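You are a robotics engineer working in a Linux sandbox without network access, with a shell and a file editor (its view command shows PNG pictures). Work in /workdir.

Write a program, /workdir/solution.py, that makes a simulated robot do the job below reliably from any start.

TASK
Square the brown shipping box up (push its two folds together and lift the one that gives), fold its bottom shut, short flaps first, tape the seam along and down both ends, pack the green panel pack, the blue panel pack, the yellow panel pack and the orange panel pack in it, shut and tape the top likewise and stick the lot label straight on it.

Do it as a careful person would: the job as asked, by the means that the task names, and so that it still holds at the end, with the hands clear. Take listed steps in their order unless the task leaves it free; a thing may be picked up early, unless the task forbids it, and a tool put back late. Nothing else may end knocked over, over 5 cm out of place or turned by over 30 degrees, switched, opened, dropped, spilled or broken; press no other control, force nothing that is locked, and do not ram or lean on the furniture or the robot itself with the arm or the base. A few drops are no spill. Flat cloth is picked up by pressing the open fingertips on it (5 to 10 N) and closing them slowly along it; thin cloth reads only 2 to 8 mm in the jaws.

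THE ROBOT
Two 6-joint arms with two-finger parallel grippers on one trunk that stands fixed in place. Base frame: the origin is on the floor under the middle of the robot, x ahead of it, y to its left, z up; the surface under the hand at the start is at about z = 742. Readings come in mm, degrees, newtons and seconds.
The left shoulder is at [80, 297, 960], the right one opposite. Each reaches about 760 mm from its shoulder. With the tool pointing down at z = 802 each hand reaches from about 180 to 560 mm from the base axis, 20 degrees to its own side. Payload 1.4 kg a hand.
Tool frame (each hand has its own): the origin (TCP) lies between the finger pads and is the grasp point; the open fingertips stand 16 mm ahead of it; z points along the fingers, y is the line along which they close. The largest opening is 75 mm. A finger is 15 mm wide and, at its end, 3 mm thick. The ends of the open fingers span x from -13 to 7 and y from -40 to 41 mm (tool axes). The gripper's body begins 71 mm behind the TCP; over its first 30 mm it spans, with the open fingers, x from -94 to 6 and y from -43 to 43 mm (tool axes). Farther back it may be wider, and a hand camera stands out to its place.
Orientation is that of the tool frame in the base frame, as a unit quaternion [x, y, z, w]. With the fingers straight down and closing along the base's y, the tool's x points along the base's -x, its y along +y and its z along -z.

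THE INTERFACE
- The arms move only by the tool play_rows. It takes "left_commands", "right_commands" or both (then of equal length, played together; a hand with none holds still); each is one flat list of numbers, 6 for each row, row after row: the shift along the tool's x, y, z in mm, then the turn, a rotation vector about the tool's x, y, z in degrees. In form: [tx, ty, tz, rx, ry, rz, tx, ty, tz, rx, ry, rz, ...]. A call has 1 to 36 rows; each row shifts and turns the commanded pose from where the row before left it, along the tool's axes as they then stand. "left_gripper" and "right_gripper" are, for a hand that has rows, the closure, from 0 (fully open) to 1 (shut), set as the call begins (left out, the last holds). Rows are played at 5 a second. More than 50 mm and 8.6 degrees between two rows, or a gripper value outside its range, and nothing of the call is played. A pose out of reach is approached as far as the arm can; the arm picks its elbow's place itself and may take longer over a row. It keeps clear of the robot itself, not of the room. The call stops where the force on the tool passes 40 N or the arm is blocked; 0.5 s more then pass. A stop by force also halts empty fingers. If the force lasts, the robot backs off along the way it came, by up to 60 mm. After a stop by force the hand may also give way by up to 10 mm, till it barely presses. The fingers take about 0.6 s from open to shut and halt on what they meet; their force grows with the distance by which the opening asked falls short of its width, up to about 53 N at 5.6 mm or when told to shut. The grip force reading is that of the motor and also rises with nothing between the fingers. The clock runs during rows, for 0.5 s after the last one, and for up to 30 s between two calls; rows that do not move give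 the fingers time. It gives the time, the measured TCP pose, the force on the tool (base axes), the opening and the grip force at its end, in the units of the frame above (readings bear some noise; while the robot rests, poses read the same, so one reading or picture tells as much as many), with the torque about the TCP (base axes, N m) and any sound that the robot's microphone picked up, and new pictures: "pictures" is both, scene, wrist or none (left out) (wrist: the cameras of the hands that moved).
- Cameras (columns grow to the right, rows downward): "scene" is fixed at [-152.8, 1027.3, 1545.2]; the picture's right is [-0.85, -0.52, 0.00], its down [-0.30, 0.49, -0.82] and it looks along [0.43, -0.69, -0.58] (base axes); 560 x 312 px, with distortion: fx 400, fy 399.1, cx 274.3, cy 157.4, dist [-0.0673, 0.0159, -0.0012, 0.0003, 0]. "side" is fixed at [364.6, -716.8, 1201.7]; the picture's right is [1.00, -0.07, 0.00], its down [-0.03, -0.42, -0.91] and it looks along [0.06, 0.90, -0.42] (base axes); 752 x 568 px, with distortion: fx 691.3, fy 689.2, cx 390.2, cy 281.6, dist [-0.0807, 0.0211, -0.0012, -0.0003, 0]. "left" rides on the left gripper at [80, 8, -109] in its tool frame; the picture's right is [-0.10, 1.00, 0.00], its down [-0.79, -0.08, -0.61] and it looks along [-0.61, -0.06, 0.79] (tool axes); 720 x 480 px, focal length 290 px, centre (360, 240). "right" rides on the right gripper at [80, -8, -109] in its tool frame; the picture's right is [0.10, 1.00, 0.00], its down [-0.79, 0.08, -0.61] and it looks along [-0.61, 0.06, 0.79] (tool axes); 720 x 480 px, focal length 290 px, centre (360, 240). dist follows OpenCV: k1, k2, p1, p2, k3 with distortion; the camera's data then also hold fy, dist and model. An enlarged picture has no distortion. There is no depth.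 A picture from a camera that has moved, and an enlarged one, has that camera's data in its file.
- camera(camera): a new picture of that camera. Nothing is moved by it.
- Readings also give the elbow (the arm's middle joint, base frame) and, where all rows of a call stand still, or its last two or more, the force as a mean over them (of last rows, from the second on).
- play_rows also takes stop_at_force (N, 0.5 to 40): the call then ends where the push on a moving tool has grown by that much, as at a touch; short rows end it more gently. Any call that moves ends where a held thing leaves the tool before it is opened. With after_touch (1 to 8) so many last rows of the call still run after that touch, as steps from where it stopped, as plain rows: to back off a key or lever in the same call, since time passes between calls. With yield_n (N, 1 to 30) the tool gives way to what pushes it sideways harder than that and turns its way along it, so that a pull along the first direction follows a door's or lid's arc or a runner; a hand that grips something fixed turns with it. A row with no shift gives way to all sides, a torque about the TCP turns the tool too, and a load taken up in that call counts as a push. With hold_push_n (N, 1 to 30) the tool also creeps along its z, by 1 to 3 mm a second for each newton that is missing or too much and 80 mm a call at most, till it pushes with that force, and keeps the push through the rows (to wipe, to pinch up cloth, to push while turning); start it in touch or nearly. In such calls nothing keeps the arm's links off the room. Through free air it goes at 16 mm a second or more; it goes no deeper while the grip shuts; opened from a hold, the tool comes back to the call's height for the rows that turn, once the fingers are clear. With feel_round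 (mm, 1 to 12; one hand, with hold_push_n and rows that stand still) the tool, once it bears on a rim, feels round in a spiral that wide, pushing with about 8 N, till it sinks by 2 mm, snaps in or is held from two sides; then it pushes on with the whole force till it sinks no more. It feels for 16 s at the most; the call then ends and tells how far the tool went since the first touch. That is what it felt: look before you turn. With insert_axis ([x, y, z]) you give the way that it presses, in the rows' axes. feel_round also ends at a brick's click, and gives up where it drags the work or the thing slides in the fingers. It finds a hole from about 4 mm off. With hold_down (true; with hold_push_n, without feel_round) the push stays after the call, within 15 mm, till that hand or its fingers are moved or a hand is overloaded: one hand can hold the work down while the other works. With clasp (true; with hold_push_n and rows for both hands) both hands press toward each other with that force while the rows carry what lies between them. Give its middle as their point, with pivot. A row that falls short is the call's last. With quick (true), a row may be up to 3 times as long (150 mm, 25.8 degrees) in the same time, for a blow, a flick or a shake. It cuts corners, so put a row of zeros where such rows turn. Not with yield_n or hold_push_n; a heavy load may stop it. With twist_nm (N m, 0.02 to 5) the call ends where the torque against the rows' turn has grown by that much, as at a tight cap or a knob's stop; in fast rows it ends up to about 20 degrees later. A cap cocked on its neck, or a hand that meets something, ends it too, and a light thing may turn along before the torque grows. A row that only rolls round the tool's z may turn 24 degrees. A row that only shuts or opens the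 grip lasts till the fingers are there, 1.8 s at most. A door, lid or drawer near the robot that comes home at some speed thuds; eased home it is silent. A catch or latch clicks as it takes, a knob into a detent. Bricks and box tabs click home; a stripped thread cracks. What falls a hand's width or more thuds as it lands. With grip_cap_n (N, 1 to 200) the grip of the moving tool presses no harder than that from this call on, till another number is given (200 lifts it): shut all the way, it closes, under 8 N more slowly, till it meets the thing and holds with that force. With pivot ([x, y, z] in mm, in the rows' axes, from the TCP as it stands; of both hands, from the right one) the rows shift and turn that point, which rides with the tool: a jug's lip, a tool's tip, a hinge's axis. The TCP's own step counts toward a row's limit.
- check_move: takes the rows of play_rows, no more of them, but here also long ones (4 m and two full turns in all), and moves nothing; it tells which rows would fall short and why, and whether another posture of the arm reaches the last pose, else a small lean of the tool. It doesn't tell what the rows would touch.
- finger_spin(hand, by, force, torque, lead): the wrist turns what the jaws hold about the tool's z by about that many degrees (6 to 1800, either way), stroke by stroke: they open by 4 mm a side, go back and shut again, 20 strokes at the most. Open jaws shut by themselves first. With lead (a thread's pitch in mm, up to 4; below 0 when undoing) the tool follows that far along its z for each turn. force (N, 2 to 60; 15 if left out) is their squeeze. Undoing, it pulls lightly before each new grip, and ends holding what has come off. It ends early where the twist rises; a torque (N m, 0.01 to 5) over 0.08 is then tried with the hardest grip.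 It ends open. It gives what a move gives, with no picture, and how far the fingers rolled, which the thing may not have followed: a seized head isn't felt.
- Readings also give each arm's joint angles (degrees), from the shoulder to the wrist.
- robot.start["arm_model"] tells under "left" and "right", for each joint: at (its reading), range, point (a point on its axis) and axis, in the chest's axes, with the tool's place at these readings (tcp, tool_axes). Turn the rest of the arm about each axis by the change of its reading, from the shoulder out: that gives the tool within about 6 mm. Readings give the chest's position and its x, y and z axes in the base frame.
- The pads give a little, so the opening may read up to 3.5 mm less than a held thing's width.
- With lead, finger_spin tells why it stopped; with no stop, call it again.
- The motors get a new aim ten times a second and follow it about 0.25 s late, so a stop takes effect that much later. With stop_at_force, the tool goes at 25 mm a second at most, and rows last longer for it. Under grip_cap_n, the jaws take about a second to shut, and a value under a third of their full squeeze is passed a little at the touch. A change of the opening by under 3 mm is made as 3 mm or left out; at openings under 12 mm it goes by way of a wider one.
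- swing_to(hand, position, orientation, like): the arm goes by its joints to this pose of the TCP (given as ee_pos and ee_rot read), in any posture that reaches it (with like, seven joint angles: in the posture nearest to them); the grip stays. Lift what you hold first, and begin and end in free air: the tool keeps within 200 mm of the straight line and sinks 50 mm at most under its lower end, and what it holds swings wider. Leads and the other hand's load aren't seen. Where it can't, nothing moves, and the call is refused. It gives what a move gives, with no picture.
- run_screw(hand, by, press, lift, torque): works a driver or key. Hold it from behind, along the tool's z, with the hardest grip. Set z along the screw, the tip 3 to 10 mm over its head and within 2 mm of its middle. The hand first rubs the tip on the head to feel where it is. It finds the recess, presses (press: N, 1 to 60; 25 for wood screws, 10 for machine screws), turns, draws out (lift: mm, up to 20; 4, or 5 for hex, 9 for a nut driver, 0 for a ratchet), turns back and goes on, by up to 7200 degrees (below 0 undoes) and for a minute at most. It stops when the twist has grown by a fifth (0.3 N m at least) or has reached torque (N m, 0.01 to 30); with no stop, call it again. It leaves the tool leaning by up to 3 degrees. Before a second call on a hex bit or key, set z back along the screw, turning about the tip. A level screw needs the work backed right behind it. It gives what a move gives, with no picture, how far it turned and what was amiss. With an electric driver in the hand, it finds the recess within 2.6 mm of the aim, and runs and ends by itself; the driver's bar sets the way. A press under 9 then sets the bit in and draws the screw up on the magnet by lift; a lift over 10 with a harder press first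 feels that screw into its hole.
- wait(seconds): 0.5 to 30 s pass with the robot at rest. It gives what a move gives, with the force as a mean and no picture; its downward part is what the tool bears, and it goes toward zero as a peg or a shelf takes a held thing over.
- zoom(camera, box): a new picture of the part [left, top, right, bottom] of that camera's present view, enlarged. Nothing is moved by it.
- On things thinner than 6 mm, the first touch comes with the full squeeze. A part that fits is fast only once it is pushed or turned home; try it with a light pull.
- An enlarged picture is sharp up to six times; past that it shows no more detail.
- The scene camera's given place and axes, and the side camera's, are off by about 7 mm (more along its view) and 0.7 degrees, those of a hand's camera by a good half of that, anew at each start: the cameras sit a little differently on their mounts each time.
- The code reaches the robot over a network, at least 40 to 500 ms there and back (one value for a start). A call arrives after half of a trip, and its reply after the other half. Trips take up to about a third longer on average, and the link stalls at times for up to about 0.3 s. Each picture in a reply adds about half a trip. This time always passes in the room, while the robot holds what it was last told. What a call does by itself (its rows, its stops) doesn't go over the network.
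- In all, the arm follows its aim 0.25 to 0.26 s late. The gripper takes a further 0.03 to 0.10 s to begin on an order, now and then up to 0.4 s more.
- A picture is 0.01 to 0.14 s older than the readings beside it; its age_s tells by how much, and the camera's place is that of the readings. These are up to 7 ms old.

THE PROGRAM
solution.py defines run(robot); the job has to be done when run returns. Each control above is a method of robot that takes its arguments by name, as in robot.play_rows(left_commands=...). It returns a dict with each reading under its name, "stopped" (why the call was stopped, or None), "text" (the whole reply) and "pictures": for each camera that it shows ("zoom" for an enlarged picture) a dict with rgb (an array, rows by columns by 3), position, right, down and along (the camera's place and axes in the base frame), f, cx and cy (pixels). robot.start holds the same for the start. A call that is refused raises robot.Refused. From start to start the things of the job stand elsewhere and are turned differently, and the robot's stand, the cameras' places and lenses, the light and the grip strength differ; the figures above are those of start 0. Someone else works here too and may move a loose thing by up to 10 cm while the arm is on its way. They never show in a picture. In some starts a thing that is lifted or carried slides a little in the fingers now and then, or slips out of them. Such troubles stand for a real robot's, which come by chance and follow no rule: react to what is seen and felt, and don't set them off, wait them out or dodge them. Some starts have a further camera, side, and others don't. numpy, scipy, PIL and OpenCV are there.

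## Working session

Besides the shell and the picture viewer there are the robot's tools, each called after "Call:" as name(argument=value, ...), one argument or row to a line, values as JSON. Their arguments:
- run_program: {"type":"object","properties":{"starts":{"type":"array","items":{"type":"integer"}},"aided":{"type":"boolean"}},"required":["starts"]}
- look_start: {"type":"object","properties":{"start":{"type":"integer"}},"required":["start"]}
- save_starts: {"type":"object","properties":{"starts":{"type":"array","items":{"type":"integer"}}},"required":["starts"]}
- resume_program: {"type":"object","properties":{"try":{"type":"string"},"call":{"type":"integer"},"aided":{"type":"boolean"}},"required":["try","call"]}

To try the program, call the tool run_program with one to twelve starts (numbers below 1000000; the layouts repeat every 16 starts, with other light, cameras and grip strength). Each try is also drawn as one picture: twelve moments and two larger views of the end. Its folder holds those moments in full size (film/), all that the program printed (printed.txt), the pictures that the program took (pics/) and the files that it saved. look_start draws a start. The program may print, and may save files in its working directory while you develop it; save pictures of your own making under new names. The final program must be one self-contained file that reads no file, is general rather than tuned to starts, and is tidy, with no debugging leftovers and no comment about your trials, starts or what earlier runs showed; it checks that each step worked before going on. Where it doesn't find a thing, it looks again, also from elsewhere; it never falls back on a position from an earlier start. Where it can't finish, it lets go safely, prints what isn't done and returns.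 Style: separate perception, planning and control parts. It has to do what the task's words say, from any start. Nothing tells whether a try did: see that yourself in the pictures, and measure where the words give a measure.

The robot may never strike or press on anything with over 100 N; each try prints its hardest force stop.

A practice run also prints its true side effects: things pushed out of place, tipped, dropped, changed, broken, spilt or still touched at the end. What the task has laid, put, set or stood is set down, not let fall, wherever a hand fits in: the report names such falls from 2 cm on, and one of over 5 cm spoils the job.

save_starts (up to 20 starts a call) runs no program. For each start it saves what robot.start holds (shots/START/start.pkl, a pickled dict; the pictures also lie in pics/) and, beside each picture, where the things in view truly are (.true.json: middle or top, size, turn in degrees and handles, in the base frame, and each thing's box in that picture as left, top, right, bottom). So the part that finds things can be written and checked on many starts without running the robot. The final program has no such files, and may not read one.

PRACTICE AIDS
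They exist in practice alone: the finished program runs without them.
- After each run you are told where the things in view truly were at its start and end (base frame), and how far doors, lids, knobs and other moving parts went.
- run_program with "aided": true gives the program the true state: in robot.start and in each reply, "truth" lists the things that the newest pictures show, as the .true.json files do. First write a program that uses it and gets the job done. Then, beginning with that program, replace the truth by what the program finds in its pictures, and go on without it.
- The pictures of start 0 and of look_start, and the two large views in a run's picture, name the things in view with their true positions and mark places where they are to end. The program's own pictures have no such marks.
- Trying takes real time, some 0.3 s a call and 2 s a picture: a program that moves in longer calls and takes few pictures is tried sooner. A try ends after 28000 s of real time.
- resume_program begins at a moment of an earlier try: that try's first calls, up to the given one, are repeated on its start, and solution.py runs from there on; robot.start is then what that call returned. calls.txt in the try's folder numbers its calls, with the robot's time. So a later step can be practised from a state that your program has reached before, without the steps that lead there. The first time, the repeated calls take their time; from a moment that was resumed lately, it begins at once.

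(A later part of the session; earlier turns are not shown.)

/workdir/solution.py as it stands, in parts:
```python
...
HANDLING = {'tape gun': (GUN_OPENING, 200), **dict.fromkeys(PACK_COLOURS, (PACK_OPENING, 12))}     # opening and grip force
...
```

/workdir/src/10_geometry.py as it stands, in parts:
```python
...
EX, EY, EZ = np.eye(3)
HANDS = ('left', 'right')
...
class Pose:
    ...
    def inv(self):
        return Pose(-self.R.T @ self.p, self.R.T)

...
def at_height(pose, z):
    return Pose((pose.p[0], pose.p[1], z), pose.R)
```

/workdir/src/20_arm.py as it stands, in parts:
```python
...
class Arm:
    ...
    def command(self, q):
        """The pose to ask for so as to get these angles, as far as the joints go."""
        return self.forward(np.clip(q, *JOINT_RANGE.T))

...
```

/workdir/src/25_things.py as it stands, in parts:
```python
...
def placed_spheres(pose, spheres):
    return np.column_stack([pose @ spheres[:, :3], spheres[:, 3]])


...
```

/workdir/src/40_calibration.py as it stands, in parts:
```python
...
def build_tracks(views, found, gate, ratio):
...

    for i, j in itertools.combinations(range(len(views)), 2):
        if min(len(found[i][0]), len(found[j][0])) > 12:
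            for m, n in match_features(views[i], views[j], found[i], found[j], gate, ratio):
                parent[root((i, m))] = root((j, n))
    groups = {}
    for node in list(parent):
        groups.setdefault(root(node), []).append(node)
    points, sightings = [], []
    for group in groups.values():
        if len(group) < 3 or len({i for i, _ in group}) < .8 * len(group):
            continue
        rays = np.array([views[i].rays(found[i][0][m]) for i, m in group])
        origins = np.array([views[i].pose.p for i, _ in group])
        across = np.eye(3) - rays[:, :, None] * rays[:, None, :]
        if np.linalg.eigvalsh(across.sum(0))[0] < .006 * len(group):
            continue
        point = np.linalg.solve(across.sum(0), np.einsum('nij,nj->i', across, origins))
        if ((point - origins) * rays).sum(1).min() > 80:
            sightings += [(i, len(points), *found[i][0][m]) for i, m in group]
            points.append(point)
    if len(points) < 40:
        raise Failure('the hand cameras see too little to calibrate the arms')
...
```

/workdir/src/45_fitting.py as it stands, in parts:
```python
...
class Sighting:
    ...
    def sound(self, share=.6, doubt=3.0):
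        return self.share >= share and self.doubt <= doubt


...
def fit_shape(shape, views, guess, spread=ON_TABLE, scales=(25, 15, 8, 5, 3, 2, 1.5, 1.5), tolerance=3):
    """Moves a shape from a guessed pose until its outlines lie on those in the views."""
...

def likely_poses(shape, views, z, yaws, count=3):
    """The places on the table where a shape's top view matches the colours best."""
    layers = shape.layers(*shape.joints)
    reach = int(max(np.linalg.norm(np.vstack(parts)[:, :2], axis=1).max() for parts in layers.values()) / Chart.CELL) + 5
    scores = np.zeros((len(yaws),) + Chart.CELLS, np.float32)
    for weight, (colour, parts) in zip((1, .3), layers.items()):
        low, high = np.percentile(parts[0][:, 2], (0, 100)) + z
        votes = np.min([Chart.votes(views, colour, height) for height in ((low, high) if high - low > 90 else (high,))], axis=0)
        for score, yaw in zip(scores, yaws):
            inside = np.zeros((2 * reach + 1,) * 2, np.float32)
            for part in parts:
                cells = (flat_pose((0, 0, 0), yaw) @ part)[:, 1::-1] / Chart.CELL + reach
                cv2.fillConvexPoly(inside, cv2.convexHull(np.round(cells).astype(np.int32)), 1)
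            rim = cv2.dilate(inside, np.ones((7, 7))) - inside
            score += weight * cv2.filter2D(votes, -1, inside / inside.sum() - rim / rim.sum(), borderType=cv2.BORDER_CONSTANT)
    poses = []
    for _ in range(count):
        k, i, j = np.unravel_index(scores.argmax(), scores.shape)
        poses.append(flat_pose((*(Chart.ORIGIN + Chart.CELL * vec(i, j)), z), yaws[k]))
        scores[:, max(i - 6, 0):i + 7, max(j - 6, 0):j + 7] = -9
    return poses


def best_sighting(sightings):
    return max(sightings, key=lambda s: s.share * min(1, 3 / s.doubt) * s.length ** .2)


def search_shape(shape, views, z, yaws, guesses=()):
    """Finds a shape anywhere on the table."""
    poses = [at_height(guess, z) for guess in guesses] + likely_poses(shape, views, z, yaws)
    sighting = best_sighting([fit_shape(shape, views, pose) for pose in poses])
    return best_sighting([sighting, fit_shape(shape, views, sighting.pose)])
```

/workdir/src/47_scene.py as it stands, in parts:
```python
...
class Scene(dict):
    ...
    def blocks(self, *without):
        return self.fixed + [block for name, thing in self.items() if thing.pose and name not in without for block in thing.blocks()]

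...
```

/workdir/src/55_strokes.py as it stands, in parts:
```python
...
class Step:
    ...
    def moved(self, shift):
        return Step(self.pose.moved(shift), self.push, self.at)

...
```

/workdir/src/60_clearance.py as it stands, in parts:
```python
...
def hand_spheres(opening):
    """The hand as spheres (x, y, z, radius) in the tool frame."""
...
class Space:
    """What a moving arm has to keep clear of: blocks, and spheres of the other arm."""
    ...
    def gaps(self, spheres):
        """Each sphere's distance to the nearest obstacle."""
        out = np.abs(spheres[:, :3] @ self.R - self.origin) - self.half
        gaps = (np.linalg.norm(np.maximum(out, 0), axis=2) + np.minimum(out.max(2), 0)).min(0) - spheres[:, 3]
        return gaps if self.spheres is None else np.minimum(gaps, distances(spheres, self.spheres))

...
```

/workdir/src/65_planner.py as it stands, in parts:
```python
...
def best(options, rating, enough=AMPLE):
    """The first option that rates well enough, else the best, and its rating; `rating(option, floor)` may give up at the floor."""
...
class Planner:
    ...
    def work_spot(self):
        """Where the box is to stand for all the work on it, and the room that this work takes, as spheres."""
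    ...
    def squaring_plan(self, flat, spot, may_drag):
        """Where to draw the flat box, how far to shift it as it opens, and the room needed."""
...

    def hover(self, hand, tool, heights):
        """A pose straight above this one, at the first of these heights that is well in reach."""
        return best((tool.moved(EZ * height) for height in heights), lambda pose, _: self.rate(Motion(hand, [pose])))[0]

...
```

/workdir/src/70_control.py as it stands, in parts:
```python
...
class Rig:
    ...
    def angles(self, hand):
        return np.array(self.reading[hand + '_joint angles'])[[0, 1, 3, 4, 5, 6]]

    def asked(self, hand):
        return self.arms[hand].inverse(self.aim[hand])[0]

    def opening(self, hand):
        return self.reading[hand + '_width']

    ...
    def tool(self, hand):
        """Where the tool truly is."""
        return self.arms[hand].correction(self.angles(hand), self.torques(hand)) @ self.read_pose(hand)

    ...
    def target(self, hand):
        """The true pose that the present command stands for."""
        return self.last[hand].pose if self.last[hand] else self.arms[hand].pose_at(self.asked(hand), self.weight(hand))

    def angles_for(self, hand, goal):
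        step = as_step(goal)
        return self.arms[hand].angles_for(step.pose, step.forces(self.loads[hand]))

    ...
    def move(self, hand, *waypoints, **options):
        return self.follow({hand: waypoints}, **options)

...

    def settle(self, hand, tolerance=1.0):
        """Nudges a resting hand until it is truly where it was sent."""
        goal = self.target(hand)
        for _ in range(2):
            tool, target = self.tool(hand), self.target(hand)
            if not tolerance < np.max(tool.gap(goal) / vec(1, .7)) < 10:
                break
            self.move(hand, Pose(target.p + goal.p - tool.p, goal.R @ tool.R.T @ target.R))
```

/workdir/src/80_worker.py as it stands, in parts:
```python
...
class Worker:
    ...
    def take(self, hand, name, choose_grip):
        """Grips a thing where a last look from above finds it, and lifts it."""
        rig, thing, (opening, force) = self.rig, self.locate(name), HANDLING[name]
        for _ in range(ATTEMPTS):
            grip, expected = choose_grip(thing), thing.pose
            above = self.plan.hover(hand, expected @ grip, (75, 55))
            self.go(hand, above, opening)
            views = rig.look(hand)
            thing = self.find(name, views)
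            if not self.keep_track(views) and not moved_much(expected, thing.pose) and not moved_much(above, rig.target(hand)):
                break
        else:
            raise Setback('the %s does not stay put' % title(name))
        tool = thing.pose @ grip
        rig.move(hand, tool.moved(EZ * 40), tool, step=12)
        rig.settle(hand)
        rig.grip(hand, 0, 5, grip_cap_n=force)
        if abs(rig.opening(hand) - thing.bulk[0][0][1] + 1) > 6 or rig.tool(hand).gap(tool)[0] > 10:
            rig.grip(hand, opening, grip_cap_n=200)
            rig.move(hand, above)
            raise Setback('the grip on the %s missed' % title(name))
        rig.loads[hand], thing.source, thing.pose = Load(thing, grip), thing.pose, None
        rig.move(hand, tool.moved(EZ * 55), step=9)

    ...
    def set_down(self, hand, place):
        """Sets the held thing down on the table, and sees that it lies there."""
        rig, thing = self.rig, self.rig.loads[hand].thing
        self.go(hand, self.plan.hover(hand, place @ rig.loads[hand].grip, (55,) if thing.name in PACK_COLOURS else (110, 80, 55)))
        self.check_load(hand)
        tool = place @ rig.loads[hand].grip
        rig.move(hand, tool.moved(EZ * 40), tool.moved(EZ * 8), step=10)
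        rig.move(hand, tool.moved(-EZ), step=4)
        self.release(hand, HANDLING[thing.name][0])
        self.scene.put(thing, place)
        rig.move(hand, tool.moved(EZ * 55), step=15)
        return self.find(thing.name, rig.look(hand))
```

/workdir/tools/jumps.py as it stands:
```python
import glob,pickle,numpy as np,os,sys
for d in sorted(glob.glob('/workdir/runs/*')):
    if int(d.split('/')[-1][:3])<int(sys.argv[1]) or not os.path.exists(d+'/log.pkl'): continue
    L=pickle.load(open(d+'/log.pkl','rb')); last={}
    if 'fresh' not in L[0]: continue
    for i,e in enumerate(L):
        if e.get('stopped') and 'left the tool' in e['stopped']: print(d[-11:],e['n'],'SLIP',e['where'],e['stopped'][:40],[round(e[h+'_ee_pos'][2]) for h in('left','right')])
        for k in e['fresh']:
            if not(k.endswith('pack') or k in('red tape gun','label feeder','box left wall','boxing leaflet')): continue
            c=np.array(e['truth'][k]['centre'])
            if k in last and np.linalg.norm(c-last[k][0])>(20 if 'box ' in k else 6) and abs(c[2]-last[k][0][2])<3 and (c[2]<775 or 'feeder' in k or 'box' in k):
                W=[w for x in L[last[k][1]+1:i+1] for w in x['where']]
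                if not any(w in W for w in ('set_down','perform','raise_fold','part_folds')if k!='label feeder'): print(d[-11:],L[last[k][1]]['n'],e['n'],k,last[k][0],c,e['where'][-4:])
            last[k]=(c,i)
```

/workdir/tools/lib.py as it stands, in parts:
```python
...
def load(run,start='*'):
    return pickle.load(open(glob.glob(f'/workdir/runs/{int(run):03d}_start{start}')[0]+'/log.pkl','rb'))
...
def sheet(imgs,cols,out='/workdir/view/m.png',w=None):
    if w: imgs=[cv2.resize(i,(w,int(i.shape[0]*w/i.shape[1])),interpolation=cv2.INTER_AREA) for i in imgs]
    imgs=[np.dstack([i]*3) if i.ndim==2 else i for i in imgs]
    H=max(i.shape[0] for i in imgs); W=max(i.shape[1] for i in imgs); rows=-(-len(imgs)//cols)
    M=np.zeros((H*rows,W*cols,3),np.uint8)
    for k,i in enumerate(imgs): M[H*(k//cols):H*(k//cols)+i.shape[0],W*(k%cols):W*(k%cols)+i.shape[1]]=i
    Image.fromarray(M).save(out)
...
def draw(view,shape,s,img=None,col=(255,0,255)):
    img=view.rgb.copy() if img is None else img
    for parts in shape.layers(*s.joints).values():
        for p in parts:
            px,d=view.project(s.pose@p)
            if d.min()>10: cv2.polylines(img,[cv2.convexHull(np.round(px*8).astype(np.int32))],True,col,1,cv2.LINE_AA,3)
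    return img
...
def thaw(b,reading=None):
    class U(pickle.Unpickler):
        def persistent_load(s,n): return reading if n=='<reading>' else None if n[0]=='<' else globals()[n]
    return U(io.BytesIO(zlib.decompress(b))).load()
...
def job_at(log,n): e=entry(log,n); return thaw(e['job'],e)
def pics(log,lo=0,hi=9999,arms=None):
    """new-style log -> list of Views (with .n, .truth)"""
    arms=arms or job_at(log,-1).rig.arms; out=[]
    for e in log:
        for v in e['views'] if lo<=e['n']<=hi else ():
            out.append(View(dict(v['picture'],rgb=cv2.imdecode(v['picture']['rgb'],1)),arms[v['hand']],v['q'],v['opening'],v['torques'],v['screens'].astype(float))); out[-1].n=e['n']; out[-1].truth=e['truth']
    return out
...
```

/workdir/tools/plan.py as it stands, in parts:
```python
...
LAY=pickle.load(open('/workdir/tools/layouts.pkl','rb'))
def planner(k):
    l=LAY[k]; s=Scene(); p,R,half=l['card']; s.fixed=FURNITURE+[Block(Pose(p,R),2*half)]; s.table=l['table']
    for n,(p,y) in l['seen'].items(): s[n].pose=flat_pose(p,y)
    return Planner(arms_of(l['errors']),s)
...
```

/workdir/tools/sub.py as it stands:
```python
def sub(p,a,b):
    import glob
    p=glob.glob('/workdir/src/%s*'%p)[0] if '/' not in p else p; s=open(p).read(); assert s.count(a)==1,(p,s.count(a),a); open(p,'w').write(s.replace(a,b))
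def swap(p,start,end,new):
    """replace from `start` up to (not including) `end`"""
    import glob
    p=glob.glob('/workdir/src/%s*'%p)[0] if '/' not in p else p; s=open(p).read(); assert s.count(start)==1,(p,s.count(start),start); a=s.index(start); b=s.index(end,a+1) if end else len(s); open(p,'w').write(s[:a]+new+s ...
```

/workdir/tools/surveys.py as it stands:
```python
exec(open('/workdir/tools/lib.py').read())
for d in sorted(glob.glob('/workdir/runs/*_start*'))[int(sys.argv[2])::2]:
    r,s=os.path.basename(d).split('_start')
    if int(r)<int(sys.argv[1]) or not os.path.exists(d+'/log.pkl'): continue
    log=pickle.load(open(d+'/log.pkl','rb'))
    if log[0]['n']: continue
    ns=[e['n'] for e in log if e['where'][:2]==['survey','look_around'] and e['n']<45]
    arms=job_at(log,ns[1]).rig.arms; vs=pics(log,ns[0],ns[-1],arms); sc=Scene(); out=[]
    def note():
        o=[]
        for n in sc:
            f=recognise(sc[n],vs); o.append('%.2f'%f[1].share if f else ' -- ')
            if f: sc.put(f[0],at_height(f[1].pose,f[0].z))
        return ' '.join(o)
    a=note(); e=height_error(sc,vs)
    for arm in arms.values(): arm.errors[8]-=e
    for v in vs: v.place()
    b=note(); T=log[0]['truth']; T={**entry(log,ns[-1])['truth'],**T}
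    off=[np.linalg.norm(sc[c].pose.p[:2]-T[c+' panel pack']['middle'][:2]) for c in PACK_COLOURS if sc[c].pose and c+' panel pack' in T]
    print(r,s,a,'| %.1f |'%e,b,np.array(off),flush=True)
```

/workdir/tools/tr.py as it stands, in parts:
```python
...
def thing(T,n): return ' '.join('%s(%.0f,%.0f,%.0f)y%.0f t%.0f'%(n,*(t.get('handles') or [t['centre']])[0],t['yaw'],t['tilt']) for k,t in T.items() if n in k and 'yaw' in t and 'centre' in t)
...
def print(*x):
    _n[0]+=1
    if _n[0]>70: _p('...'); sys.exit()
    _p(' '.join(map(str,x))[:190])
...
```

```bash
cd /workdir && python3 tools/tr.py 078 90 283 310 | grep box | cut -c1-60; cat tools/tr.py | tail -5; sed -i "s/\['middle'\]/['centre']/" tools/surveys.py; (python3 tools/surveys.py 70 0 > /tmp/s0 &  python3 tools/surveys.py 70 1 > /tmp/s1; wait); cat /tmp/s0 /tmp/s1
```

```text
283 509s main    box(400,19,816)y-87 t34 w87 B0/-0/0/0 T0/-0
    if allc or st!=last or snd or say or e.get('cpu',0)>8:
        h=' '.join('%s%s F%s w%s'%(k[0],np.round(e[k+'_ee_pos']).astype(int).tolist(),np.round(e[k+'_force']).astype(int).tolist(),e[k+'_width']) for k in('left','right') if k+'_commands' in e['args']).replace(', ',',') if hands else ''
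        print(e['n'],'%.0fs'%e.get('time',0),'>'.join(e['where'][-3:]),''.join(k[0].upper() for k in e['args'] if 'commands' in k),'cpu%.0f'%e['cpu'] if e.get('cpu',0)>2 else '',h,st if st!=last else '',*snd)
        if say: print('      ',' | '.join(s.replace('overshoot ','ov ') for s in say)) if len(say)<3 else [print('      ',s) for s in say]
    last=st
070 57 0.93 0.95 0.97 0.98 0.98 0.95  --  | -0.8 | 0.93 0.95 0.97 0.98 0.98 0.97  --  [3.1 3.5 1.7]
070 59 0.87 0.90 0.98 0.98 0.96 0.98  --  | -4.2 | 0.88 0.90 1.00 0.98 0.95 0.99  --  [2.1 0.8 2. ]
072 71 0.83 0.91 1.00 1.00 0.97 0.98 0.79 | -1.4 | 0.83 0.92 1.00 1.00 0.97 0.97 0.79 [1.  2.  0.8 1.7]
072 78 0.86 0.93 1.00 0.98 0.98 0.93 0.83 | -3.5 | 0.85 0.84 1.00 0.98 0.97 0.93 0.81 [6.3 6.  7.5 8.4]
073 69 0.81 0.94 1.00 1.00 0.96 0.95  --  | -2.8 | 0.80 0.94 1.00 1.00 0.96 0.94 0.90 [3.7 3.  2.4 3.1]
073 79 0.86 0.92 0.98 1.00 0.99 0.96 0.89 | -3.1 | 0.86 0.93 0.96 1.00 0.98 0.96 0.90 [0.4 1.9 3.2 0.9]
073 94 0.85 0.95 0.83 0.97 0.91 0.81  --  | -4.1 | 0.85 0.88 0.83 0.95 0.91 0.82 0.86 [5.5 5.4 7.1 8.4]
075 81 0.92 0.87 0.91 0.91 0.89 0.99 0.73 | -0.9 | 0.91 0.86 0.94 0.91 0.89 0.98 0.90 [1.2 1.2 3.2 2.2]
075 84 0.75 0.90 1.00 1.00 1.00 0.98 0.83 | -3.2 | 0.76 0.88 1.00 1.00 1.00 0.98 0.83 [2.5 2.2 0.7 0.7]
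075 89 0.90 0.86 0.97 1.00 0.97 0.98  --  | 0.2 | 0.90 0.85 0.97 1.00 0.97 0.98  --  [4.  3.2 2.5]
075 92 0.86 0.92 1.00 1.00 0.96 0.91  --  | -1.6 | 0.85 0.92 1.00 1.00 0.95 0.89  --  [1.4 2.1 1.1]
070 58 0.73 0.84 0.98 0.96  --  0.86  --  | -1.0 | 0.74 0.83 0.98 0.95  --  0.85  --  [5.5 3.1]
070 62 0.86 0.94 0.98 0.99 0.97 0.93 0.87 | -3.5 | 0.86 0.84 0.97 0.99 0.97 0.94 0.87 [5.9 6.1 7.3 8.4]
072 64 0.92 0.96 0.89 0.87 0.93 0.96  --  | -1.4 | 0.91 0.95 0.89 0.88 0.92 0.96  --  [6.6 5.9 4.6]
072 75 0.82 0.89 0.98 0.96 0.96 0.97  --  | -4.1 | 0.83 0.88 1.00 0.96 0.97 0.98  --  [1.6 0.8 1.2]
073 67 0.87 0.96 0.99 1.00 0.97 0.92 0.97 | -0.6 | 0.86 0.96 0.99 1.00 0.97 0.92 0.97 [3.4 2.1 4.4 6.4]
073 72 0.90 0.93 1.00 1.00 0.98 0.99 0.98 | -1.8 | 0.87 0.93 1.00 1.00 0.98 0.99 0.99 [2.5 2.9 1.9 2.2]
073 80 0.92 0.94 0.92 0.84 0.96 0.95  --  | 0.0 | 0.92 0.94 0.92 0.82 0.96 0.95  --  [7.5 7.  4.2]Traceback (most recent call last):
  File "/workdir/tools/surveys.py", line 8, in <module>
    arms=job_at(log,ns[1]).rig.arms; vs=pics(log,ns[0],ns[-1],arms); sc=Scene(); out=[]
                    ~~^^^
IndexError: list index out of range
```

```bash
cd /workdir && python3 tools/tr.py 075 84 38 125 -t box,blue | cut -c1-200
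```

```text
38 92s survey>look_around>look R   box(442,-61,744)y-100 t0 w2 B0/-0/0/0 T0/-0/0/0 blue(307,132,761)y107 t1
       see box [441.9 -61.2 736.7] -99.9 [2.] share 0.76 doubt 0.32
       see tape gun [ 406.8 -526.5  766. ] -4.2 [] share 0.97 doubt 0.6
       see lot label [430.6 298.1 812.3] -96.5 [] share 1.0 doubt 0.54
       see green [273.5 236.4 777.9] 158.3 [] share 1.0 doubt 0.45
       see blue [304.6 132.3 779.8] 107.4 [] share 1.0 doubt 0.42
       see yellow [ 410.6 -356.4  777. ] 2.6 [] share 0.98 doubt 0.59
       see orange [ 556.4 -378.4  774.3] 145.1 [] share 0.85 doubt 0.61
       see box [441.9 -61.3 740.2] -99.9 [2.] share 0.76 doubt 0.32
       see tape gun [ 407.4 -527.1  768.4] -4.2 [] share 0.97 doubt 0.56
       see lot label [430.9 298.2 815. ] -96.5 [] share 1.0 doubt 0.55
       see green [273.5 236.5 781. ] 158.2 [] share 1.0 doubt 0.45
       see blue [304.8 132.4 782.5] 107.5 [] share 1.0 doubt 0.42
       see yellow [ 410.6 -356.5  780. ] 2.6 [] share 0.98 doubt 0.59
       see orange [ 556.3 -378.4  777.7] 144.9 [] share 0.84 doubt 0.61
       need work on the box 7.51
       STEP 1 square the box up
39 114s face>go>travel L cpu19  
42 119s square>see_box>watch_box    
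       see box [436.3 -65.6 742. ] -99.3 [0.7] share 0.86 doubt 0.78
       need grip the yellow panel pack 8.25
       need reach the yellow panel pack 20.0
45 127s move_pack>take_pack>take    
       see yellow [ 409.7 -356.9  779.9] 2.6 [] share 1.0 doubt 1.24
49 137s move_pack>take_pack>take R   
       need put the yellow panel pack aside 20.0
52 140s move_pack>set_down>check_load    
       load [-7.2  0.3 -3.6] [0. 0. 0.]
59 150s make_room>move_pack>set_down    
       see yellow [ 359.2 -398.1  779.6] -17.9 [] share 1.0 doubt 1.15
64 159s square>part_folds>confirm_box    
       conf [434.3 -60.1 742.4] -99.2 [1.4] share 1.0 doubt 1.12
66 166s square>part_folds>feel_height R   
       ov right 0.36
71 175s square>part_folds LR   box(441,-63,744)y-100 t0 w2 B0/-0/0/0 T0/-0/0/0 blue(307,132,761)y107 t1
72 177s square>part_folds LR   box(441,-65,744)y-100 t0 w2 B0/-0/0/0 T0/-0/0/0 blue(307,132,761)y107 t1
       ov left 2.2 | ov right 5.16
73 182s square>part_folds LR   box(441,-60,764)y-100 t11 w2 B0/-0/0/0 T0/-0/-0/0 blue(307,132,761)y107 t1
       ov left 0.47 | ov right -4.37
74 184s square>part_folds LR   box(441,-64,744)y-100 t0 w34 B-0/-0/0/-0 T-0/-0/-0/0 blue(307,132,761)y107 t1
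       ov left 2.88 | ov right 11.01
75 187s square>part_folds LR   box(439,-61,745)y-100 t1 w59 B-0/-0/0/-0 T-0/-0/-0/0 blue(307,132,761)y107 t1
76 191s square>part_folds LR   box(439,-62,744)y-99 t0 w20 B-0/-0/0/-0 T-0/-0/0/0 blue(307,132,761)y107 t1
78 195s face>go>travel L   box(439,-62,744)y-99 t0 w20 B-0/-0/0/-0 T-0/-0/0/-0 blue(307,132,761)y107 t1
81 199s square>see_box>watch_box    
       see box [433.2 -65.3 743.1] -97.8 [17.5] share 0.84 doubt 0.69
85 208s square>raise_fold>confirm_box    
       conf [437.9 -61.8 743.5] -101.3 [17.9] share 0.98 doubt 1.78
86 212s square>raise_fold LR   box(439,-62,744)y-99 t0 w19 B-0/-0/0/-0 T-0/-0/0/-0 blue(307,132,761)y107 t1
87 214s square>raise_fold LR   box(438,-64,744)y-99 t0 w19 B0/-0/0/-0 T-0/-0/0/-0 blue(307,132,761)y107 t1
88 220s square>raise_fold LR   box(438,-54,744)y-99 t0 w70 B0/-0/0/0 T-0/-0/0/-0 blue(307,132,761)y107 t1
90 224s square>raise_fold LR   box(438,-54,744)y-99 t0 w102 B0/-0/0/0 T-0/-0/0/-0 blue(307,132,761)y107 t1
92 233s square>raise_fold R   box(431,-76,744)y-98 t0 w135 B0/-0/0/0 T-0/-0/0/-0 blue(307,132,761)y107 t1
93 240s square>raise_fold R   box(434,-64,744)y-98 t0 w87 B1/-0/0/0 T-0/-0/0/-0 blue(307,132,761)y107 t1
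97 246s square>see_box>watch_box    
       see box [431.  -64.5 740. ] -96.4 [87.9] share 0.82 doubt 0.63 | STEP 2 stand it bottom up
101 251s stand_up>see_box>watch_box    
       see box [431.  -64.8 740.2] -96.3 [87.7] share 0.84 doubt 0.62
       need stand the box up 6.2
       need grip the blue panel pack 13.19
       need reach the blue panel pack 20.0
104 256s move_pack>take_pack>take    
       see blue [304.5 128.9 781. ] 107.1 [] share 1.0 doubt 1.23
105 260s move_pack>take_pack>take L   box(434,-64,744)y-98 t0 w87 B1/-0/0/0 T-0/-0/0/-0 blue(332,109,762)y115 t0
106 265s take_pack>take>grip L   box(434,-64,744)y-97 t0 w86 B1/-0/0/0 T-0/-0/0/-0 blue(351,119,761)y122 t2
107 267s take_pack>take>grip L   box(434,-64,744)y-97 t0 w86 B1/-0/0/0 T-0/-0/0/-0 blue(359,121,761)y125 t2
108 269s move_pack>take_pack>take L   box(434,-64,744)y-97 t0 w86 B1/-0/0/0 T-0/-0/0/-0 blue(359,122,761)y125 t2
       PRINT Trying again: the grip on the blue panel pack missed.
109 271s move_box>make_room>recover LR   
       need grip the blue panel pack 13.17 | need reach the blue panel pack 20.0
...
```

```bash
cd /workdir && sed -n 215,290p src/55_strokes.py; python3 tools/jumps.py 60 | cut -c1-170 | tail -40
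```

```text
def seam_hold(box, height=0, force=0):
    """The left fingertips astride the seam, holding both long flaps down."""
    return tip_step(box, (-60, 0, 2 + height), lean(EX, 30, -EX), FINGERTIP, -EZ * force)


def roller_step(box, grip, x, z, swing, push=(0, 0, 0)):
    """The gun nose down over the seam with its roller's axis here, the nose swung ahead by this angle."""
    nose, back = -EZ * cosd(swing) - EX * sind(swing), EX * cosd(swing) - EZ * sind(swing)
    return tip_step(box, (x, 0, z), axes(np.cross(nose, back), nose) @ grip.R, grip.inv() @ GUN_ROLLER, push)


def taping_strokes(box, grip):
    """The gun's way up the right end wall, along the seam, down the left end wall, through the cut and off."""
    at = partial(roller_step, box, grip)
    wall, right, left, down = HALF_LENGTH + 12, (-5.5, 0, 0), (5.2, 0, 0), (0, 0, -6.5)
    return {
        'ready': [at(wall + 25, -TAB_DEPTH, 10)],
        'up': [at(wall, -TAB_DEPTH, 10)] + [at(wall, -TAB_DEPTH, 10, right)] * 3 + [at(wall, -12, 10, right), at(wall, -12, 10)],
        'over': [at(wall + 1, 12, 10), at(114, 23, 10), at(94, 19, 10)] + [at(94, 16, 10, down)] * 3 + [at(45, 16, 5, down)],
        'along': [at(0, 14, -5, down), at(-30, 14, -12, down), at(-60, 14, -20, down), at(-101, 14, -38, down), at(-101, 14, -38)],
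        'down': [at(-118, 16, -44), at(-wall - 3, 6, -48), at(-wall, -12, -48)] + [at(-wall, -12, -48, left)] * 3
                + [at(-wall, -TAB_DEPTH, -48, left)] * 2,
        'cut': [at(-wall, -TAB_DEPTH, -36, (4, 0, 0))] * 2 + [at(-wall, -TAB_DEPTH, -36), at(-wall - 25, 5 - TAB_DEPTH, -36)],
        'off': [at(-wall - 25, 50, -36)]}


def pack_grips(thing, hand, tilts=(0,)):
    """Ways to hold a pack across its width, as tool poses in its frame; a tilt takes the fingers farther out or in."""
    out = outward(hand, thing.pose.p) @ thing.pose.R
    return [Pose((way * 4, 0, -4), axes(np.clip(out * np.tan(np.radians(tilt)), (-1, -.2, 0), (1, .2, 0)) - EZ, way * EX))
            for tilt in tilts for way in (1, -1)]


def packing_path(box, hand, load, slot, tilt, apex):
    """The tool's way in between the upright flaps and down till the pack stands in its slot, leaning to an apex over the box's middle."""
    def holding(R, x, y, z):
        corners = (load.grip.inv() @ cuboid(*load.thing.bulk[0])) @ (box.R @ R).T
        return at_height(Pose(box @ (x, y, 0) - corners.mean(0), box.R @ R), z - corners[:, 2].min())
    (x, y, floor), inward, rim = slot, SIDE[hand] * EX, box.p[2]
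    entering, upright = lean(inward + EY * .6, tilt, -inward), axes((x, y, -apex), -inward)
    return [holding(entering, x / 2, y * .7, rim + FLAP + 8), holding(Pose(R=upright).blend(Pose(R=entering), .25).R, x, y * .9, rim - 20),
            holding(upright, x, y, max(rim - 55, floor + 10)), holding(upright, x, y, floor + 8), holding(upright, x, y, floor - 3)]


def label_grip(bearing, way, tilt=0):
    """The tool in the label's frame, pinching its free end from this bearing."""
    toward = level(90 - bearing)
    z = toward * cosd(tilt) - EZ * sind(tilt)
    return Pose(LABEL_PINCH - EX * .4 * bearing - z * 8, axes(z, way * np.cross(EZ, toward)))


def backed(tool, distance, up=0):
    """A tool pose drawn back on the level."""
    return tool.moved(EZ * up - unit(tool.R[:, 2] * (1, 1, 0)) * distance)


def peeling_path(label, grip):
    """The tool's way to the label's free end, and off the feeder with it."""
    pinch = label @ grip
    return [backed(pinch, 30), pinch] + [pinch.moved(label.R @ way) for way in ((0, -15, 20), (0, -25, 45), (0, -25, 75))]


def label_lowering(place, pitch):
    """The pitched label's poses as its far edge comes down on its place and its pinched end follows on an arc."""
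    edge, reach = LABEL_SIZE[1] / 2, LABEL_SIZE[1] / 2 - LABEL_PINCH[1]
    return [place @ Pose((0, edge - reach * cosd(angle), reach * sind(angle) + above), turn(EX, -pitch)) @ Pose(-LABEL_PINCH)
            for angle, above in [(pitch + 5, 15)] + [(angle, 0) for angle in np.linspace(pitch + 5, 3.5, 4)]]


def label_dab(place, R, y):
    """The right fingertips pressing once on the label's middle line."""
    return [touch(place @ (0, y, 0), -EZ, R, *press) for press in ((0, 20), (0, 0), (7, 0), (7, 0), (0, 0), (0, 12))]


073_start72 439 440 green panel pack [415.   7. 767.] [398.  23. 768.] ['tape', 'lay_tape']
073_start72 439 440 blue panel pack [370. -34. 768.] [350. -13. 768.] ['tape', 'lay_tape']
073_start72 439 440 box left wall [321.  64. 794.] [311.  89. 794.] ['tape', 'lay_tape']
073_start72 440 441 green panel pack [398.  23. 768.] [383.  44. 768.] ['tape', 'lay_tape', 'go', 'travel']
073_start72 440 441 blue panel pack [350. -13. 768.] [333.  10. 768.] ['tape', 'lay_tape', 'go', 'travel']
073_start72 440 441 box left wall [311.  89. 794.] [299. 114. 794.] ['tape', 'lay_tape', 'go', 'travel']
073_start72 441 442 green panel pack [383.  44. 768.] [358.  44. 768.] ['tape', 'lay_tape']
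073_start72 441 442 blue panel pack [333.  10. 768.] [310.   7. 768.] ['tape', 'lay_tape']
073_start72 441 442 box left wall [299. 114. 794.] [268. 108. 794.] ['tape', 'lay_tape']
073_start72 442 443 green panel pack [358.  44. 768.] [305.  90. 768.] ['tape', 'lay_tape']
073_start72 442 443 blue panel pack [310.   7. 768.] [254.  59. 768.] ['tape', 'lay_tape']
073_start72 444 445 green panel pack [306.  91. 768.] [307. 107. 768.] ['tape', 'lay_tape', 'roll_on']
073_start72 444 445 blue panel pack [254.  59. 768.] [259.  70. 768.] ['tape', 'lay_tape', 'roll_on']
073_start72 442 448 box left wall [268. 108. 794.] [218. 173. 794.] ['tape', 'lay_tape', 'travel']
073_start72 448 449 green panel pack [307. 109. 768.] [310. 180. 767.] ['tape', 'lay_tape']
073_start72 448 449 blue panel pack [259.  71. 768.] [287. 123. 768.] ['tape', 'lay_tape']
073_start72 448 449 box left wall [218. 173. 794.] [200. 191. 794.] ['tape', 'lay_tape']
073_start79 469 470 green panel pack [425.  11. 768.] [392.  50. 768.] ['tape', 'lay_tape']
073_start79 469 470 blue panel pack [382. -32. 768.] [343.  14. 768.] ['tape', 'lay_tape']
073_start79 469 470 box left wall [333.  69. 794.] [308. 120. 794.] ['tape', 'lay_tape']
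073_start79 472 473 green panel pack [392.  51. 768.] [377.  58. 768.] ['tape', 'lay_tape']
073_start79 472 473 blue panel pack [343.  14. 768.] [324.  29. 767.] ['tape', 'lay_tape']
073_start80 490 491 green panel pack [429.  43. 767.] [437.  35. 768.] ['tape', 'lay_tape', 'grip']
073_start80 490 491 blue panel pack [384.   2. 768.] [392.  -5. 768.] ['tape', 'lay_tape', 'grip']
073_start94 337 SLIP ['pack', 'take_pack', 'take'] stopped in row 7 (left hand): the held t [832, 1008]
073_start94 564 565 green panel pack [425.  13. 767.] [390.  53. 767.] ['tape', 'lay_tape']
073_start94 564 565 blue panel pack [379. -26. 768.] [339.  21. 768.] ['tape', 'lay_tape']
073_start94 564 565 box left wall [331.  72. 794.] [307. 125. 794.] ['tape', 'lay_tape']
073_start94 567 568 green panel pack [390.  53. 767.] [379.  61. 767.] ['tape', 'lay_tape']
073_start94 567 568 blue panel pack [339.  21. 768.] [324.  37. 768.] ['tape', 'lay_tape']
073_start94 567 568 box left wall [307. 125. 794.] [308. 145. 794.] ['tape', 'lay_tape']
075_start84 104 105 blue panel pack [307. 132. 761.] [332. 109. 762.] ['make_room', 'move_pack', 'take_pack', 'take']
075_start84 105 106 blue panel pack [332. 109. 762.] [351. 119. 761.] ['move_pack', 'take_pack', 'take', 'grip']
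075_start84 106 107 blue panel pack [351. 119. 761.] [359. 121. 761.] ['move_pack', 'take_pack', 'take', 'grip']
075_start89 82 83 green panel pack [378. 298. 760.] [477. 310. 760.] ['make_room', 'move_pack', 'take_pack', 'take']
075_start89 255 SLIP ['tape', 'turn_gun', 'set_down', 'go', 'travel'] stopped in row 11 (right hand): the held [1040, 831]
075_start90 314 315 box left wall [486. 108. 821.] [592. 132. 819.] ['fold_bottom', 'fold_long', 'go', 'travel']
075_start90 315 316 box left wall [592. 132. 819.] [587.  36. 821.] ['recover']
075_start92 168 SLIP ['tape', 'turn_gun', 'take'] stopped in row 8 (right hand): the held  [1041, 828]
075_start92 167 168 red tape gun [ 505. -434.  769.] [ 492. -442.  769.] ['tape', 'turn_gun', 'take']
```

```bash
cd /workdir && python3 tools/jumps.py 60 | grep -v "lay_tape\|box left" | cut -c1-170 | tail -30; python3 tools/tr.py 075 89 78 102 -t green -h | cut -c1-200;  python3 tools/tr.py 075 84 102 108 -t blue -h -a | cut -c1-200
```

```text
062_start32 158 159 yellow panel pack [ 311. -285.  760.] [ 312. -292.  760.] ['main']
062_start32 164 165 red tape gun [ 454. -343.  769.] [ 459. -339.  769.] ['main', 'settle']
062_start32 167 168 yellow panel pack [ 312. -292.  760.] [ 313. -298.  760.] ['main']
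066_start32 161 162 yellow panel pack [ 320. -221.  760.] [ 319. -227.  760.] ['main']
067_start33 50 SLIP ['square', 'make_room', 'move_pack', 'take_pack', 'take'] stopped in row 7 (right hand): the held  [939, 833]
067_start33 49 50 orange panel pack [ 400. -229.  760.] [ 394. -225.  760.] ['make_room', 'move_pack', 'take_pack', 'take']
067_start33 119 SLIP ['square', 'make_room', 'move_pack', 'take_pack', 'take'] stopped in row 7 (right hand): the held  [939, 836]
067_start34 103 104 yellow panel pack [ 316. -277.  760.] [ 310. -296.  760.] ['square', 'push_folds']
067_start38 50 SLIP ['square', 'make_room', 'move_pack', 'take_pack', 'take'] stopped in row 7 (left hand): the held t [830, 940]
067_start38 51 SLIP ['square', 'make_room', 'back_off'] stopped in row 1 (left hand): the held t [830, 940]
067_start39 119 137 label feeder [529. 224. 777.] [522. 229. 777.] ['square', 'raise_fold']
068_start42 233 234 green panel pack [318. 318. 760.] [311. 340. 760.] ['see_box', 'watch_box', 'go', 'travel']
068_start44 63 64 yellow panel pack [ 340. -277.  761.] [ 339. -283.  761.] ['square', 'push_folds']
068_start46 62 63 yellow panel pack [ 414. -341.  760.] [ 367. -363.  760.] ['square', 'push_folds', 'go', 'travel']
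068_start46 400 401 green panel pack [389.  13. 769.] [359.  16. 769.] ['fold_top', 'let_flaps_go']
068_start46 400 401 blue panel pack [328.  12. 769.] [298.  12. 769.] ['fold_top', 'let_flaps_go']
070_start58 82 SLIP ['square', 'lay_sleeve_out', 'make_room', 'move_pack', 'take_pack', 'take'] stopped in row 7 (right hand): the held  [940, 826]
072_start71 45 46 blue panel pack [550.  85. 760.] [624.  71. 760.] ['make_room', 'move_pack', 'take_pack', 'take']
072_start71 159 SLIP ['stand_up', 'move_box', 'make_room', 'move_pack', 'take_pack', 'take'] stopped in row 7 (left hand): the held t [828, 1007]
073_start69 42 43 orange panel pack [ 535. -287.  760.] [ 574. -295.  760.] ['take_pack', 'take', 'go', 'travel']
073_start69 43 44 orange panel pack [ 574. -295.  760.] [ 592. -298.  760.] ['move_pack', 'take_pack', 'take', 'look']
073_start69 370 SLIP ['pack', 'go', 'travel'] stopped in row 10 (right hand): the held [1015, 940]
073_start94 337 SLIP ['pack', 'take_pack', 'take'] stopped in row 7 (left hand): the held t [832, 1008]
075_start84 104 105 blue panel pack [307. 132. 761.] [332. 109. 762.] ['make_room', 'move_pack', 'take_pack', 'take']
075_start84 105 106 blue panel pack [332. 109. 762.] [351. 119. 761.] ['move_pack', 'take_pack', 'take', 'grip']
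075_start84 106 107 blue panel pack [351. 119. 761.] [359. 121. 761.] ['move_pack', 'take_pack', 'take', 'grip']
075_start89 82 83 green panel pack [378. 298. 760.] [477. 310. 760.] ['make_room', 'move_pack', 'take_pack', 'take']
075_start89 255 SLIP ['tape', 'turn_gun', 'set_down', 'go', 'travel'] stopped in row 11 (right hand): the held [1040, 831]
075_start92 168 SLIP ['tape', 'turn_gun', 'take'] stopped in row 8 (right hand): the held  [1041, 828]
075_start92 167 168 red tape gun [ 505. -434.  769.] [ 492. -442.  769.] ['tape', 'turn_gun', 'take']
78 157s see_box>watch_box>look LR  l[366,118,927] F[0,0,0] w74.8 r[364,-64,941] F[1,0,1] w75.1 green(378,298,760)y1 t0
79 157s lay_sleeve_out>see_box>watch_box    
       see box [412.2  99.9 741.5] -90.4 [2.] share 0.96 doubt 0.67
       need grip the green panel pack 4.74
       need reach the green panel pack 20.0
82 161s move_pack>take_pack>take    
       see green [376.8 301.4 778.9] 0.8 [] share 0.72 doubt 1.85
83 164s move_pack>take_pack>take L  l[378,298,775] F[0,0,0] w57.8 green(477,310,760)y0 t0
87 173s move_pack>take_pack>take L  l[374,298,846] F[0,0,-1] w57.8 
       PRINT Trying again: the grip on the green panel pack missed.
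88 175s lay_sleeve_out>make_room>recover LR  l[350,299,886] F[-1,0,-1] w57.8 r[357,-76,984] F[-1,0,-1] w75.1 
       need grip the green panel pack 4.45 | need reach the green panel pack 20.0
91 176s move_pack>take_pack>take    
       see green [473.3 313.8 780. ] 0.3 [] share 0.78 doubt 2.82
       need grip the green panel pack 20.0
       need reach the green panel pack 20.0
94 181s move_pack>take_pack>take    
       see green [475.2 314.1 779. ] 0.5 [] share 0.97 doubt 1.27
98 188s take_pack>take>grip L  l[471,311,773] F[0,0,0] w45.2 green(477,311,760)y0 t0
99 190s move_pack>take_pack>take L  l[473,313,828] F[4,0,-2] w45.2 green(480,312,815)y0 t0
       need put the green panel pack aside 20.0
100 192s set_down>go>travel L  l[517,362,833] F[1,-1,-1] w45.2 green(525,355,820)y-38 t1
102 193s move_pack>set_down>check_load    
       load [-7.4  0.2 -4.2] [0. 0. 0.]
102 255s take>go>travel L  l[310,130,855] F[1,0,0] w58.1 blue(307,132,761)y107 t1
103 256s take_pack>take>look L  l[309,129,854] F[2,1,1] w58.1 
104 256s move_pack>take_pack>take    
       see blue [304.5 128.9 781. ] 107.1 [] share 1.0 doubt 1.23
105 260s move_pack>take_pack>take L  l[334,101,808] F[-4,4,18] w57.7 blue(332,109,762)y115 t0
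106 265s take_pack>take>grip L  l[329,102,801] F[-1,-1,5] w0.0 blue(351,119,761)y122 t2
107 267s take_pack>take>grip L  l[322,107,793] F[-2,-2,4] w58.1 blue(359,121,761)y125 t2
108 269s move_pack>take_pack>take L  l[306,128,850] F[-1,-1,-1] w58.5 blue(359,122,761)y125 t2
       PRINT Trying again: the grip on the blue panel pack missed.
```

```bash
cd /workdir && cat > /tmp/a.py <<'E'
exec(open('tools/lib.py').read())
# lateral tool error at the end of every descent onto a pack
for d in sorted(glob.glob('/workdir/runs/07[0235]_start*')):
    log=pickle.load(open(d+'/log.pkl','rb')); out=[]
    for i,e in enumerate(log[1:-1],1):
        p=log[i-1]
        if e['where'][-2:]==['take_pack','take'] and e['what']=='play_rows' and any(s.startswith('see') for s in p['say']) and 'job' in p:
            j=thaw(p['job'],e); h=[h for h in HANDS if h+'_commands' in e['args']][0]
            goal=j.rig.last[h].pose; j.rig.aim[h]=j.rig.arms[h].command(j.rig.angles_for(h,goal)[0])
            d_=goal.inv()@j.rig.tool(h); out.append('%s%s'%(h[0],d_.p))
            if '84' in d: print(e['n'],goal.p,goal.R[:,2]*10,goal.R[:,0]*10,j.rig.asked(h),j.rig.angles(h), p['left_joint angles'])
    print(d[-11:],*out)
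log=load(75,84); v=pics(log,103,103)[0]; t=job_at(log,104).scene['blue']
sheet([draw(v,t.shape,t)],1)
E
python3 /tmp/a.py
```

```text
070_start57 r[ 0.7  1.5 -2.7] r[-1.7  0.7 -4.7]
070_start58 r[ 1.7  1.7 -2.8] r[ 0.9  0.8 -4. ]
070_start59 r[-1.8 -0.2 -2.7]
070_start62 l[-0.4 -1.9 -2.4]
072_start64 r[-1.   0.7 -3.4]
072_start71 l[-2.9 -3.1 -3.2] l[-3.1  0.2 -4.2] r[-3.2 -1.  -2.6] l[-1.7  1.8 -2.8] l[-0.5 -0.4 -2.2] l[-0.6  0.1 -0. ] l[-1.6 -2.4 -2.6] r[-3.4  3.5 -0.5] r[-1.6  3.2 -3.2] r[ 3.   0.9 -2.9]
072_start75 r[-1.9  0.4 -2. ] l[-4.8 -3.2 -3.4] l[ 1.1 -4.3 -3.5] l[-2.3  2.2 -2.4] r[ 1.4  0.1 -4. ] r[-0.4  0.4 -4.3] r[ 1.5 -1.1 -4.1]
072_start78 r[-1.7  2.2 -3.5] l[-4.2  0.3 -2.3] l[-0.9  0.4 -2.9] l[ 0.7 -2.2 -2.5] r[-1.6 -1.2 -3. ] r[-0.6  3.4 -4.5]
073_start67 l[ 0.3  2.9 -0.8] l[ 3.7  0.8 -0.3] l[ -1.6   5.1 -73.6] l[ -0.7   4.8 -71.2]
073_start69 r[-2.3  1.7 -3.7] l[ 1.  -0.4 -2.7] l[-1.9 -0.2 -5.4] l[-1.1  0.6 -4.9] r[ 2.  -1.  -4.1] r[ 1.   1.4 -4.1] r[-0.2  0.2 -3.2]
073_start72 r[-1.6  0.1 -2.9] l[-2.  -0.4 -2.2] l[ 1.4 -1.  -4.4] r[-1.6  0.2 -1.9] r[-2.8  1.1 -4.2]
073_start79 l[-0.1 -1.4 -4.9] l[ 0.4 -0.4 -3.4] r[-1.7 -1.6 -0.1] r[-3.2  1.1 -3. ] r[ 1.3 -1.6 -3.4]
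073_start80 l[ 0.3 -2.9 -1.9] l[-2.1 -1.3 -2. ] r[-1.2 -1.4 -1.3] r[-1.3 -0.7 -1.2] r[-0.5 -0.1 -3.4]
073_start94 r[-1.3 -0.2 -3.1] l[-3.5 -3.2 -0.5] l[-4.1 -1.6 -2.7] l[-1.9 -0.4 -2.6] l[ 1.7 -1.7 -3.6] r[ 1.2 -2.3 -3.1] r[-0.4 -2.1 -4.9] r[-0.6 -1.7 -4.6]
075_start81 r[-0.7  1.8 -2.8] l[-0.7 -1.5 -4.5] l[ 0.6 -1.9 -2.1] l[-2.1  0.7 -3.6] r[ 0.9 -0.8  0.2] r[-0.4 -1.5 -2.3]
075_start82 r[-1.  -1.5 -3.4] r[-1.3  0.4 -3.7]
46 [ 405.7 -357.   776. ] [  0.   0. -10.] [-10.   -0.5   0. ] [ -7.8  37.2 103.5  36.3  91.1 -12.2] [ -7.8  36.9 103.3  36.6  90.8 -12.4] [46.6, 28.8, 0.0, 78.6, 46.3, 84.6, -8.8]
105 [303.3 132.8 776. ] [ 3.2 -4.7 -8.2] [-1.5  8.3 -5.3] [ 34.2  12.2 154.1 -21.4  78.  -41. ] [ 34.    9.  152.6 -25.2  76.4 -40.9] [33.4, -7.3, 0.0, 147.7, 4.5, 78.3, -41.4]
075_start84 r[-0.3  0.3 -2.9] l[-41.2  25.   -5.9]
075_start86 l[-1.1 -0.8 -2.3] l[ 0.5 -2.6 -2.8] l[-3.6 -2.1 -1. ] r[ 0.3  2.8 -2.8] r[-2.4  2.6 -4.2]
075_start89 r[ 1.3  2.  -3.5] l[-2.3 -0.4 -0.8] l[-3.1 -0.9 -4.3] l[ 2.6  3.5 -3.5] l[-3.2  1.5 -1.9] r[ 1.   0.5 -2.1] r[-0.1  0.7 -3. ]
075_start90 r[ 1.4  1.6 -1.7]
075_start92 l[-1.4  2.1  0.4] l[-3.3 -0.1 -1.9] l[ 1.9  2.7 -1.7] r[ 0.8  0.6 -1.3] r[-1.4  0.7 -2.9]
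075_start93 r[-0.3 -1.8 -3.4] l[ 1.2 -4.8 -2.9] l[ 1.3 -1.2 -1.4] l[-1.7  0.1 -0.5] r[ 0.7 -0.2 -0.7] r[ 1.2 -0.  -4.2]
```

View /workdir/view/m.png

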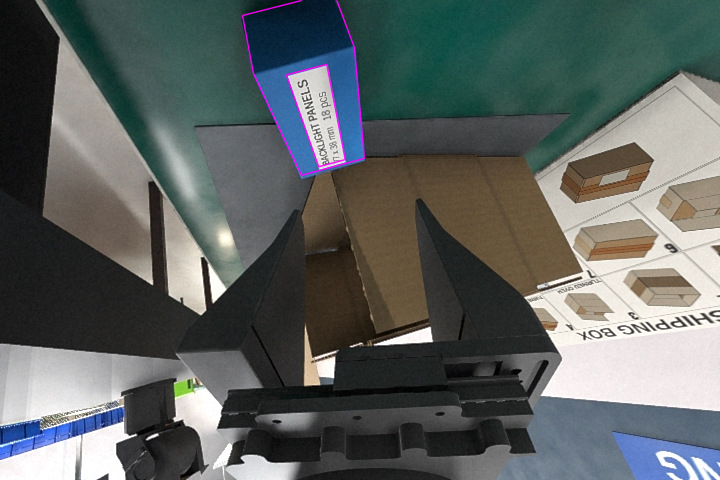

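```bash
cd /workdir && cat > /tmp/e.py <<'E'
exec(open('tools/sub.py').read())
sub('45',"zip((1, .3), layers","zip((1, .6), layers")
sub('45',"def likely_poses(shape, views, z, yaws, count=3):","def likely_poses(shape, views, z, yaws, count=9):")
sub('45',"""    poses = [at_height(guess, z) for guess in guesses] + likely_poses(shape, views, z, yaws)
    sighting = best_sighting([fit_shape(shape, views, pose) for pose in poses])
""","""    sightings = []
    for pose in [at_height(guess, z) for guess in guesses] + likely_poses(shape, views, z, yaws):
        sightings.append(fit_shape(shape, views, pose))
        sighting = best_sighting(sightings)
        if len(sightings) >= len(guesses) + 3 and sighting.sound(.75):
            break
""")
sub('80',"""        tool = thing.pose @ grip
        rig.move(hand, tool.moved(EZ * 40), tool, step=12)
        rig.settle(hand)
""","""        tool = thing.pose @ grip
        rig.move(hand, withdrawn(tool, 38), step=12, openings={hand: self.plan.opening(hand, thing, tool)})
        rig.settle(hand)
        rig.shift(hand, tool.p - withdrawn(tool, 38).p, step=9)
        rig.settle(hand, goal=tool)
""")
sub('80',"""        rig.move(hand, tool.moved(EZ * 55), step=15)
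""","""        rig.move(hand, withdrawn(tool, 55), step=15)
""")
sub('70','''    def settle(self, hand, tolerance=1.0):
        """Nudges a resting hand until it is truly where it was sent."""
        goal = self.target(hand)
''','''    def settle(self, hand, tolerance=1.0, goal=None):
        """Nudges a resting hand until it is truly where it was sent."""
        goal = goal or self.target(hand)
''')
sub('55','''def packing_path(''','''def withdrawn(tool, height):
    """A tool pose raised in the plane of its fingers, so that they keep off what lies between them."""
    return tool.moved(height * (EZ - tool.R[:, 1] * tool.R[2, 1]))


def packing_path(''')
sub('65','''    def hover(self''','''    def opening(self, hand, thing, tool):
        """How wide there is room to open the fingers round a thing."""
        space, least = Space(self.scene.blocks(thing.name)[2:]), HANDLING[thing.name][0]
        return best((least + 14, least + 7, least), lambda mm, _: space.gaps(placed_spheres(tool, hand_spheres(mm))).min(), 6)[0]

    def hover(self''')
E
python3 /tmp/e.py; cat > /tmp/mc.py <<'E'
exec(open('tools/plan.py').read())
rng=np.random.default_rng(0); ims=[]; res={}
for k in sorted(LAY)[int(sys.argv[1])::2]:
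    P=planner(k); s=P.scene; spot,room=P.work_spot(); flat=s['box'].pose
    goal,shift,r2=P.squaring_plan(flat,spot,True)
    res[k]=dict(spot=spot,room=room,goal=goal,shift=shift,r2=r2)
pickle.dump({k:{a:((b.p,b.R) if isinstance(b,Pose) else b) for a,b in v.items()} for k,v in res.items()},open('/workdir/tools/spots%s.pkl'%sys.argv[1],'wb'))
E
time (python3 /tmp/mc.py 0 & python3 /tmp/mc.py 1; wait)
```

```text
real	1m47.336s
user	3m28.173s
sys	0m0.157s
```

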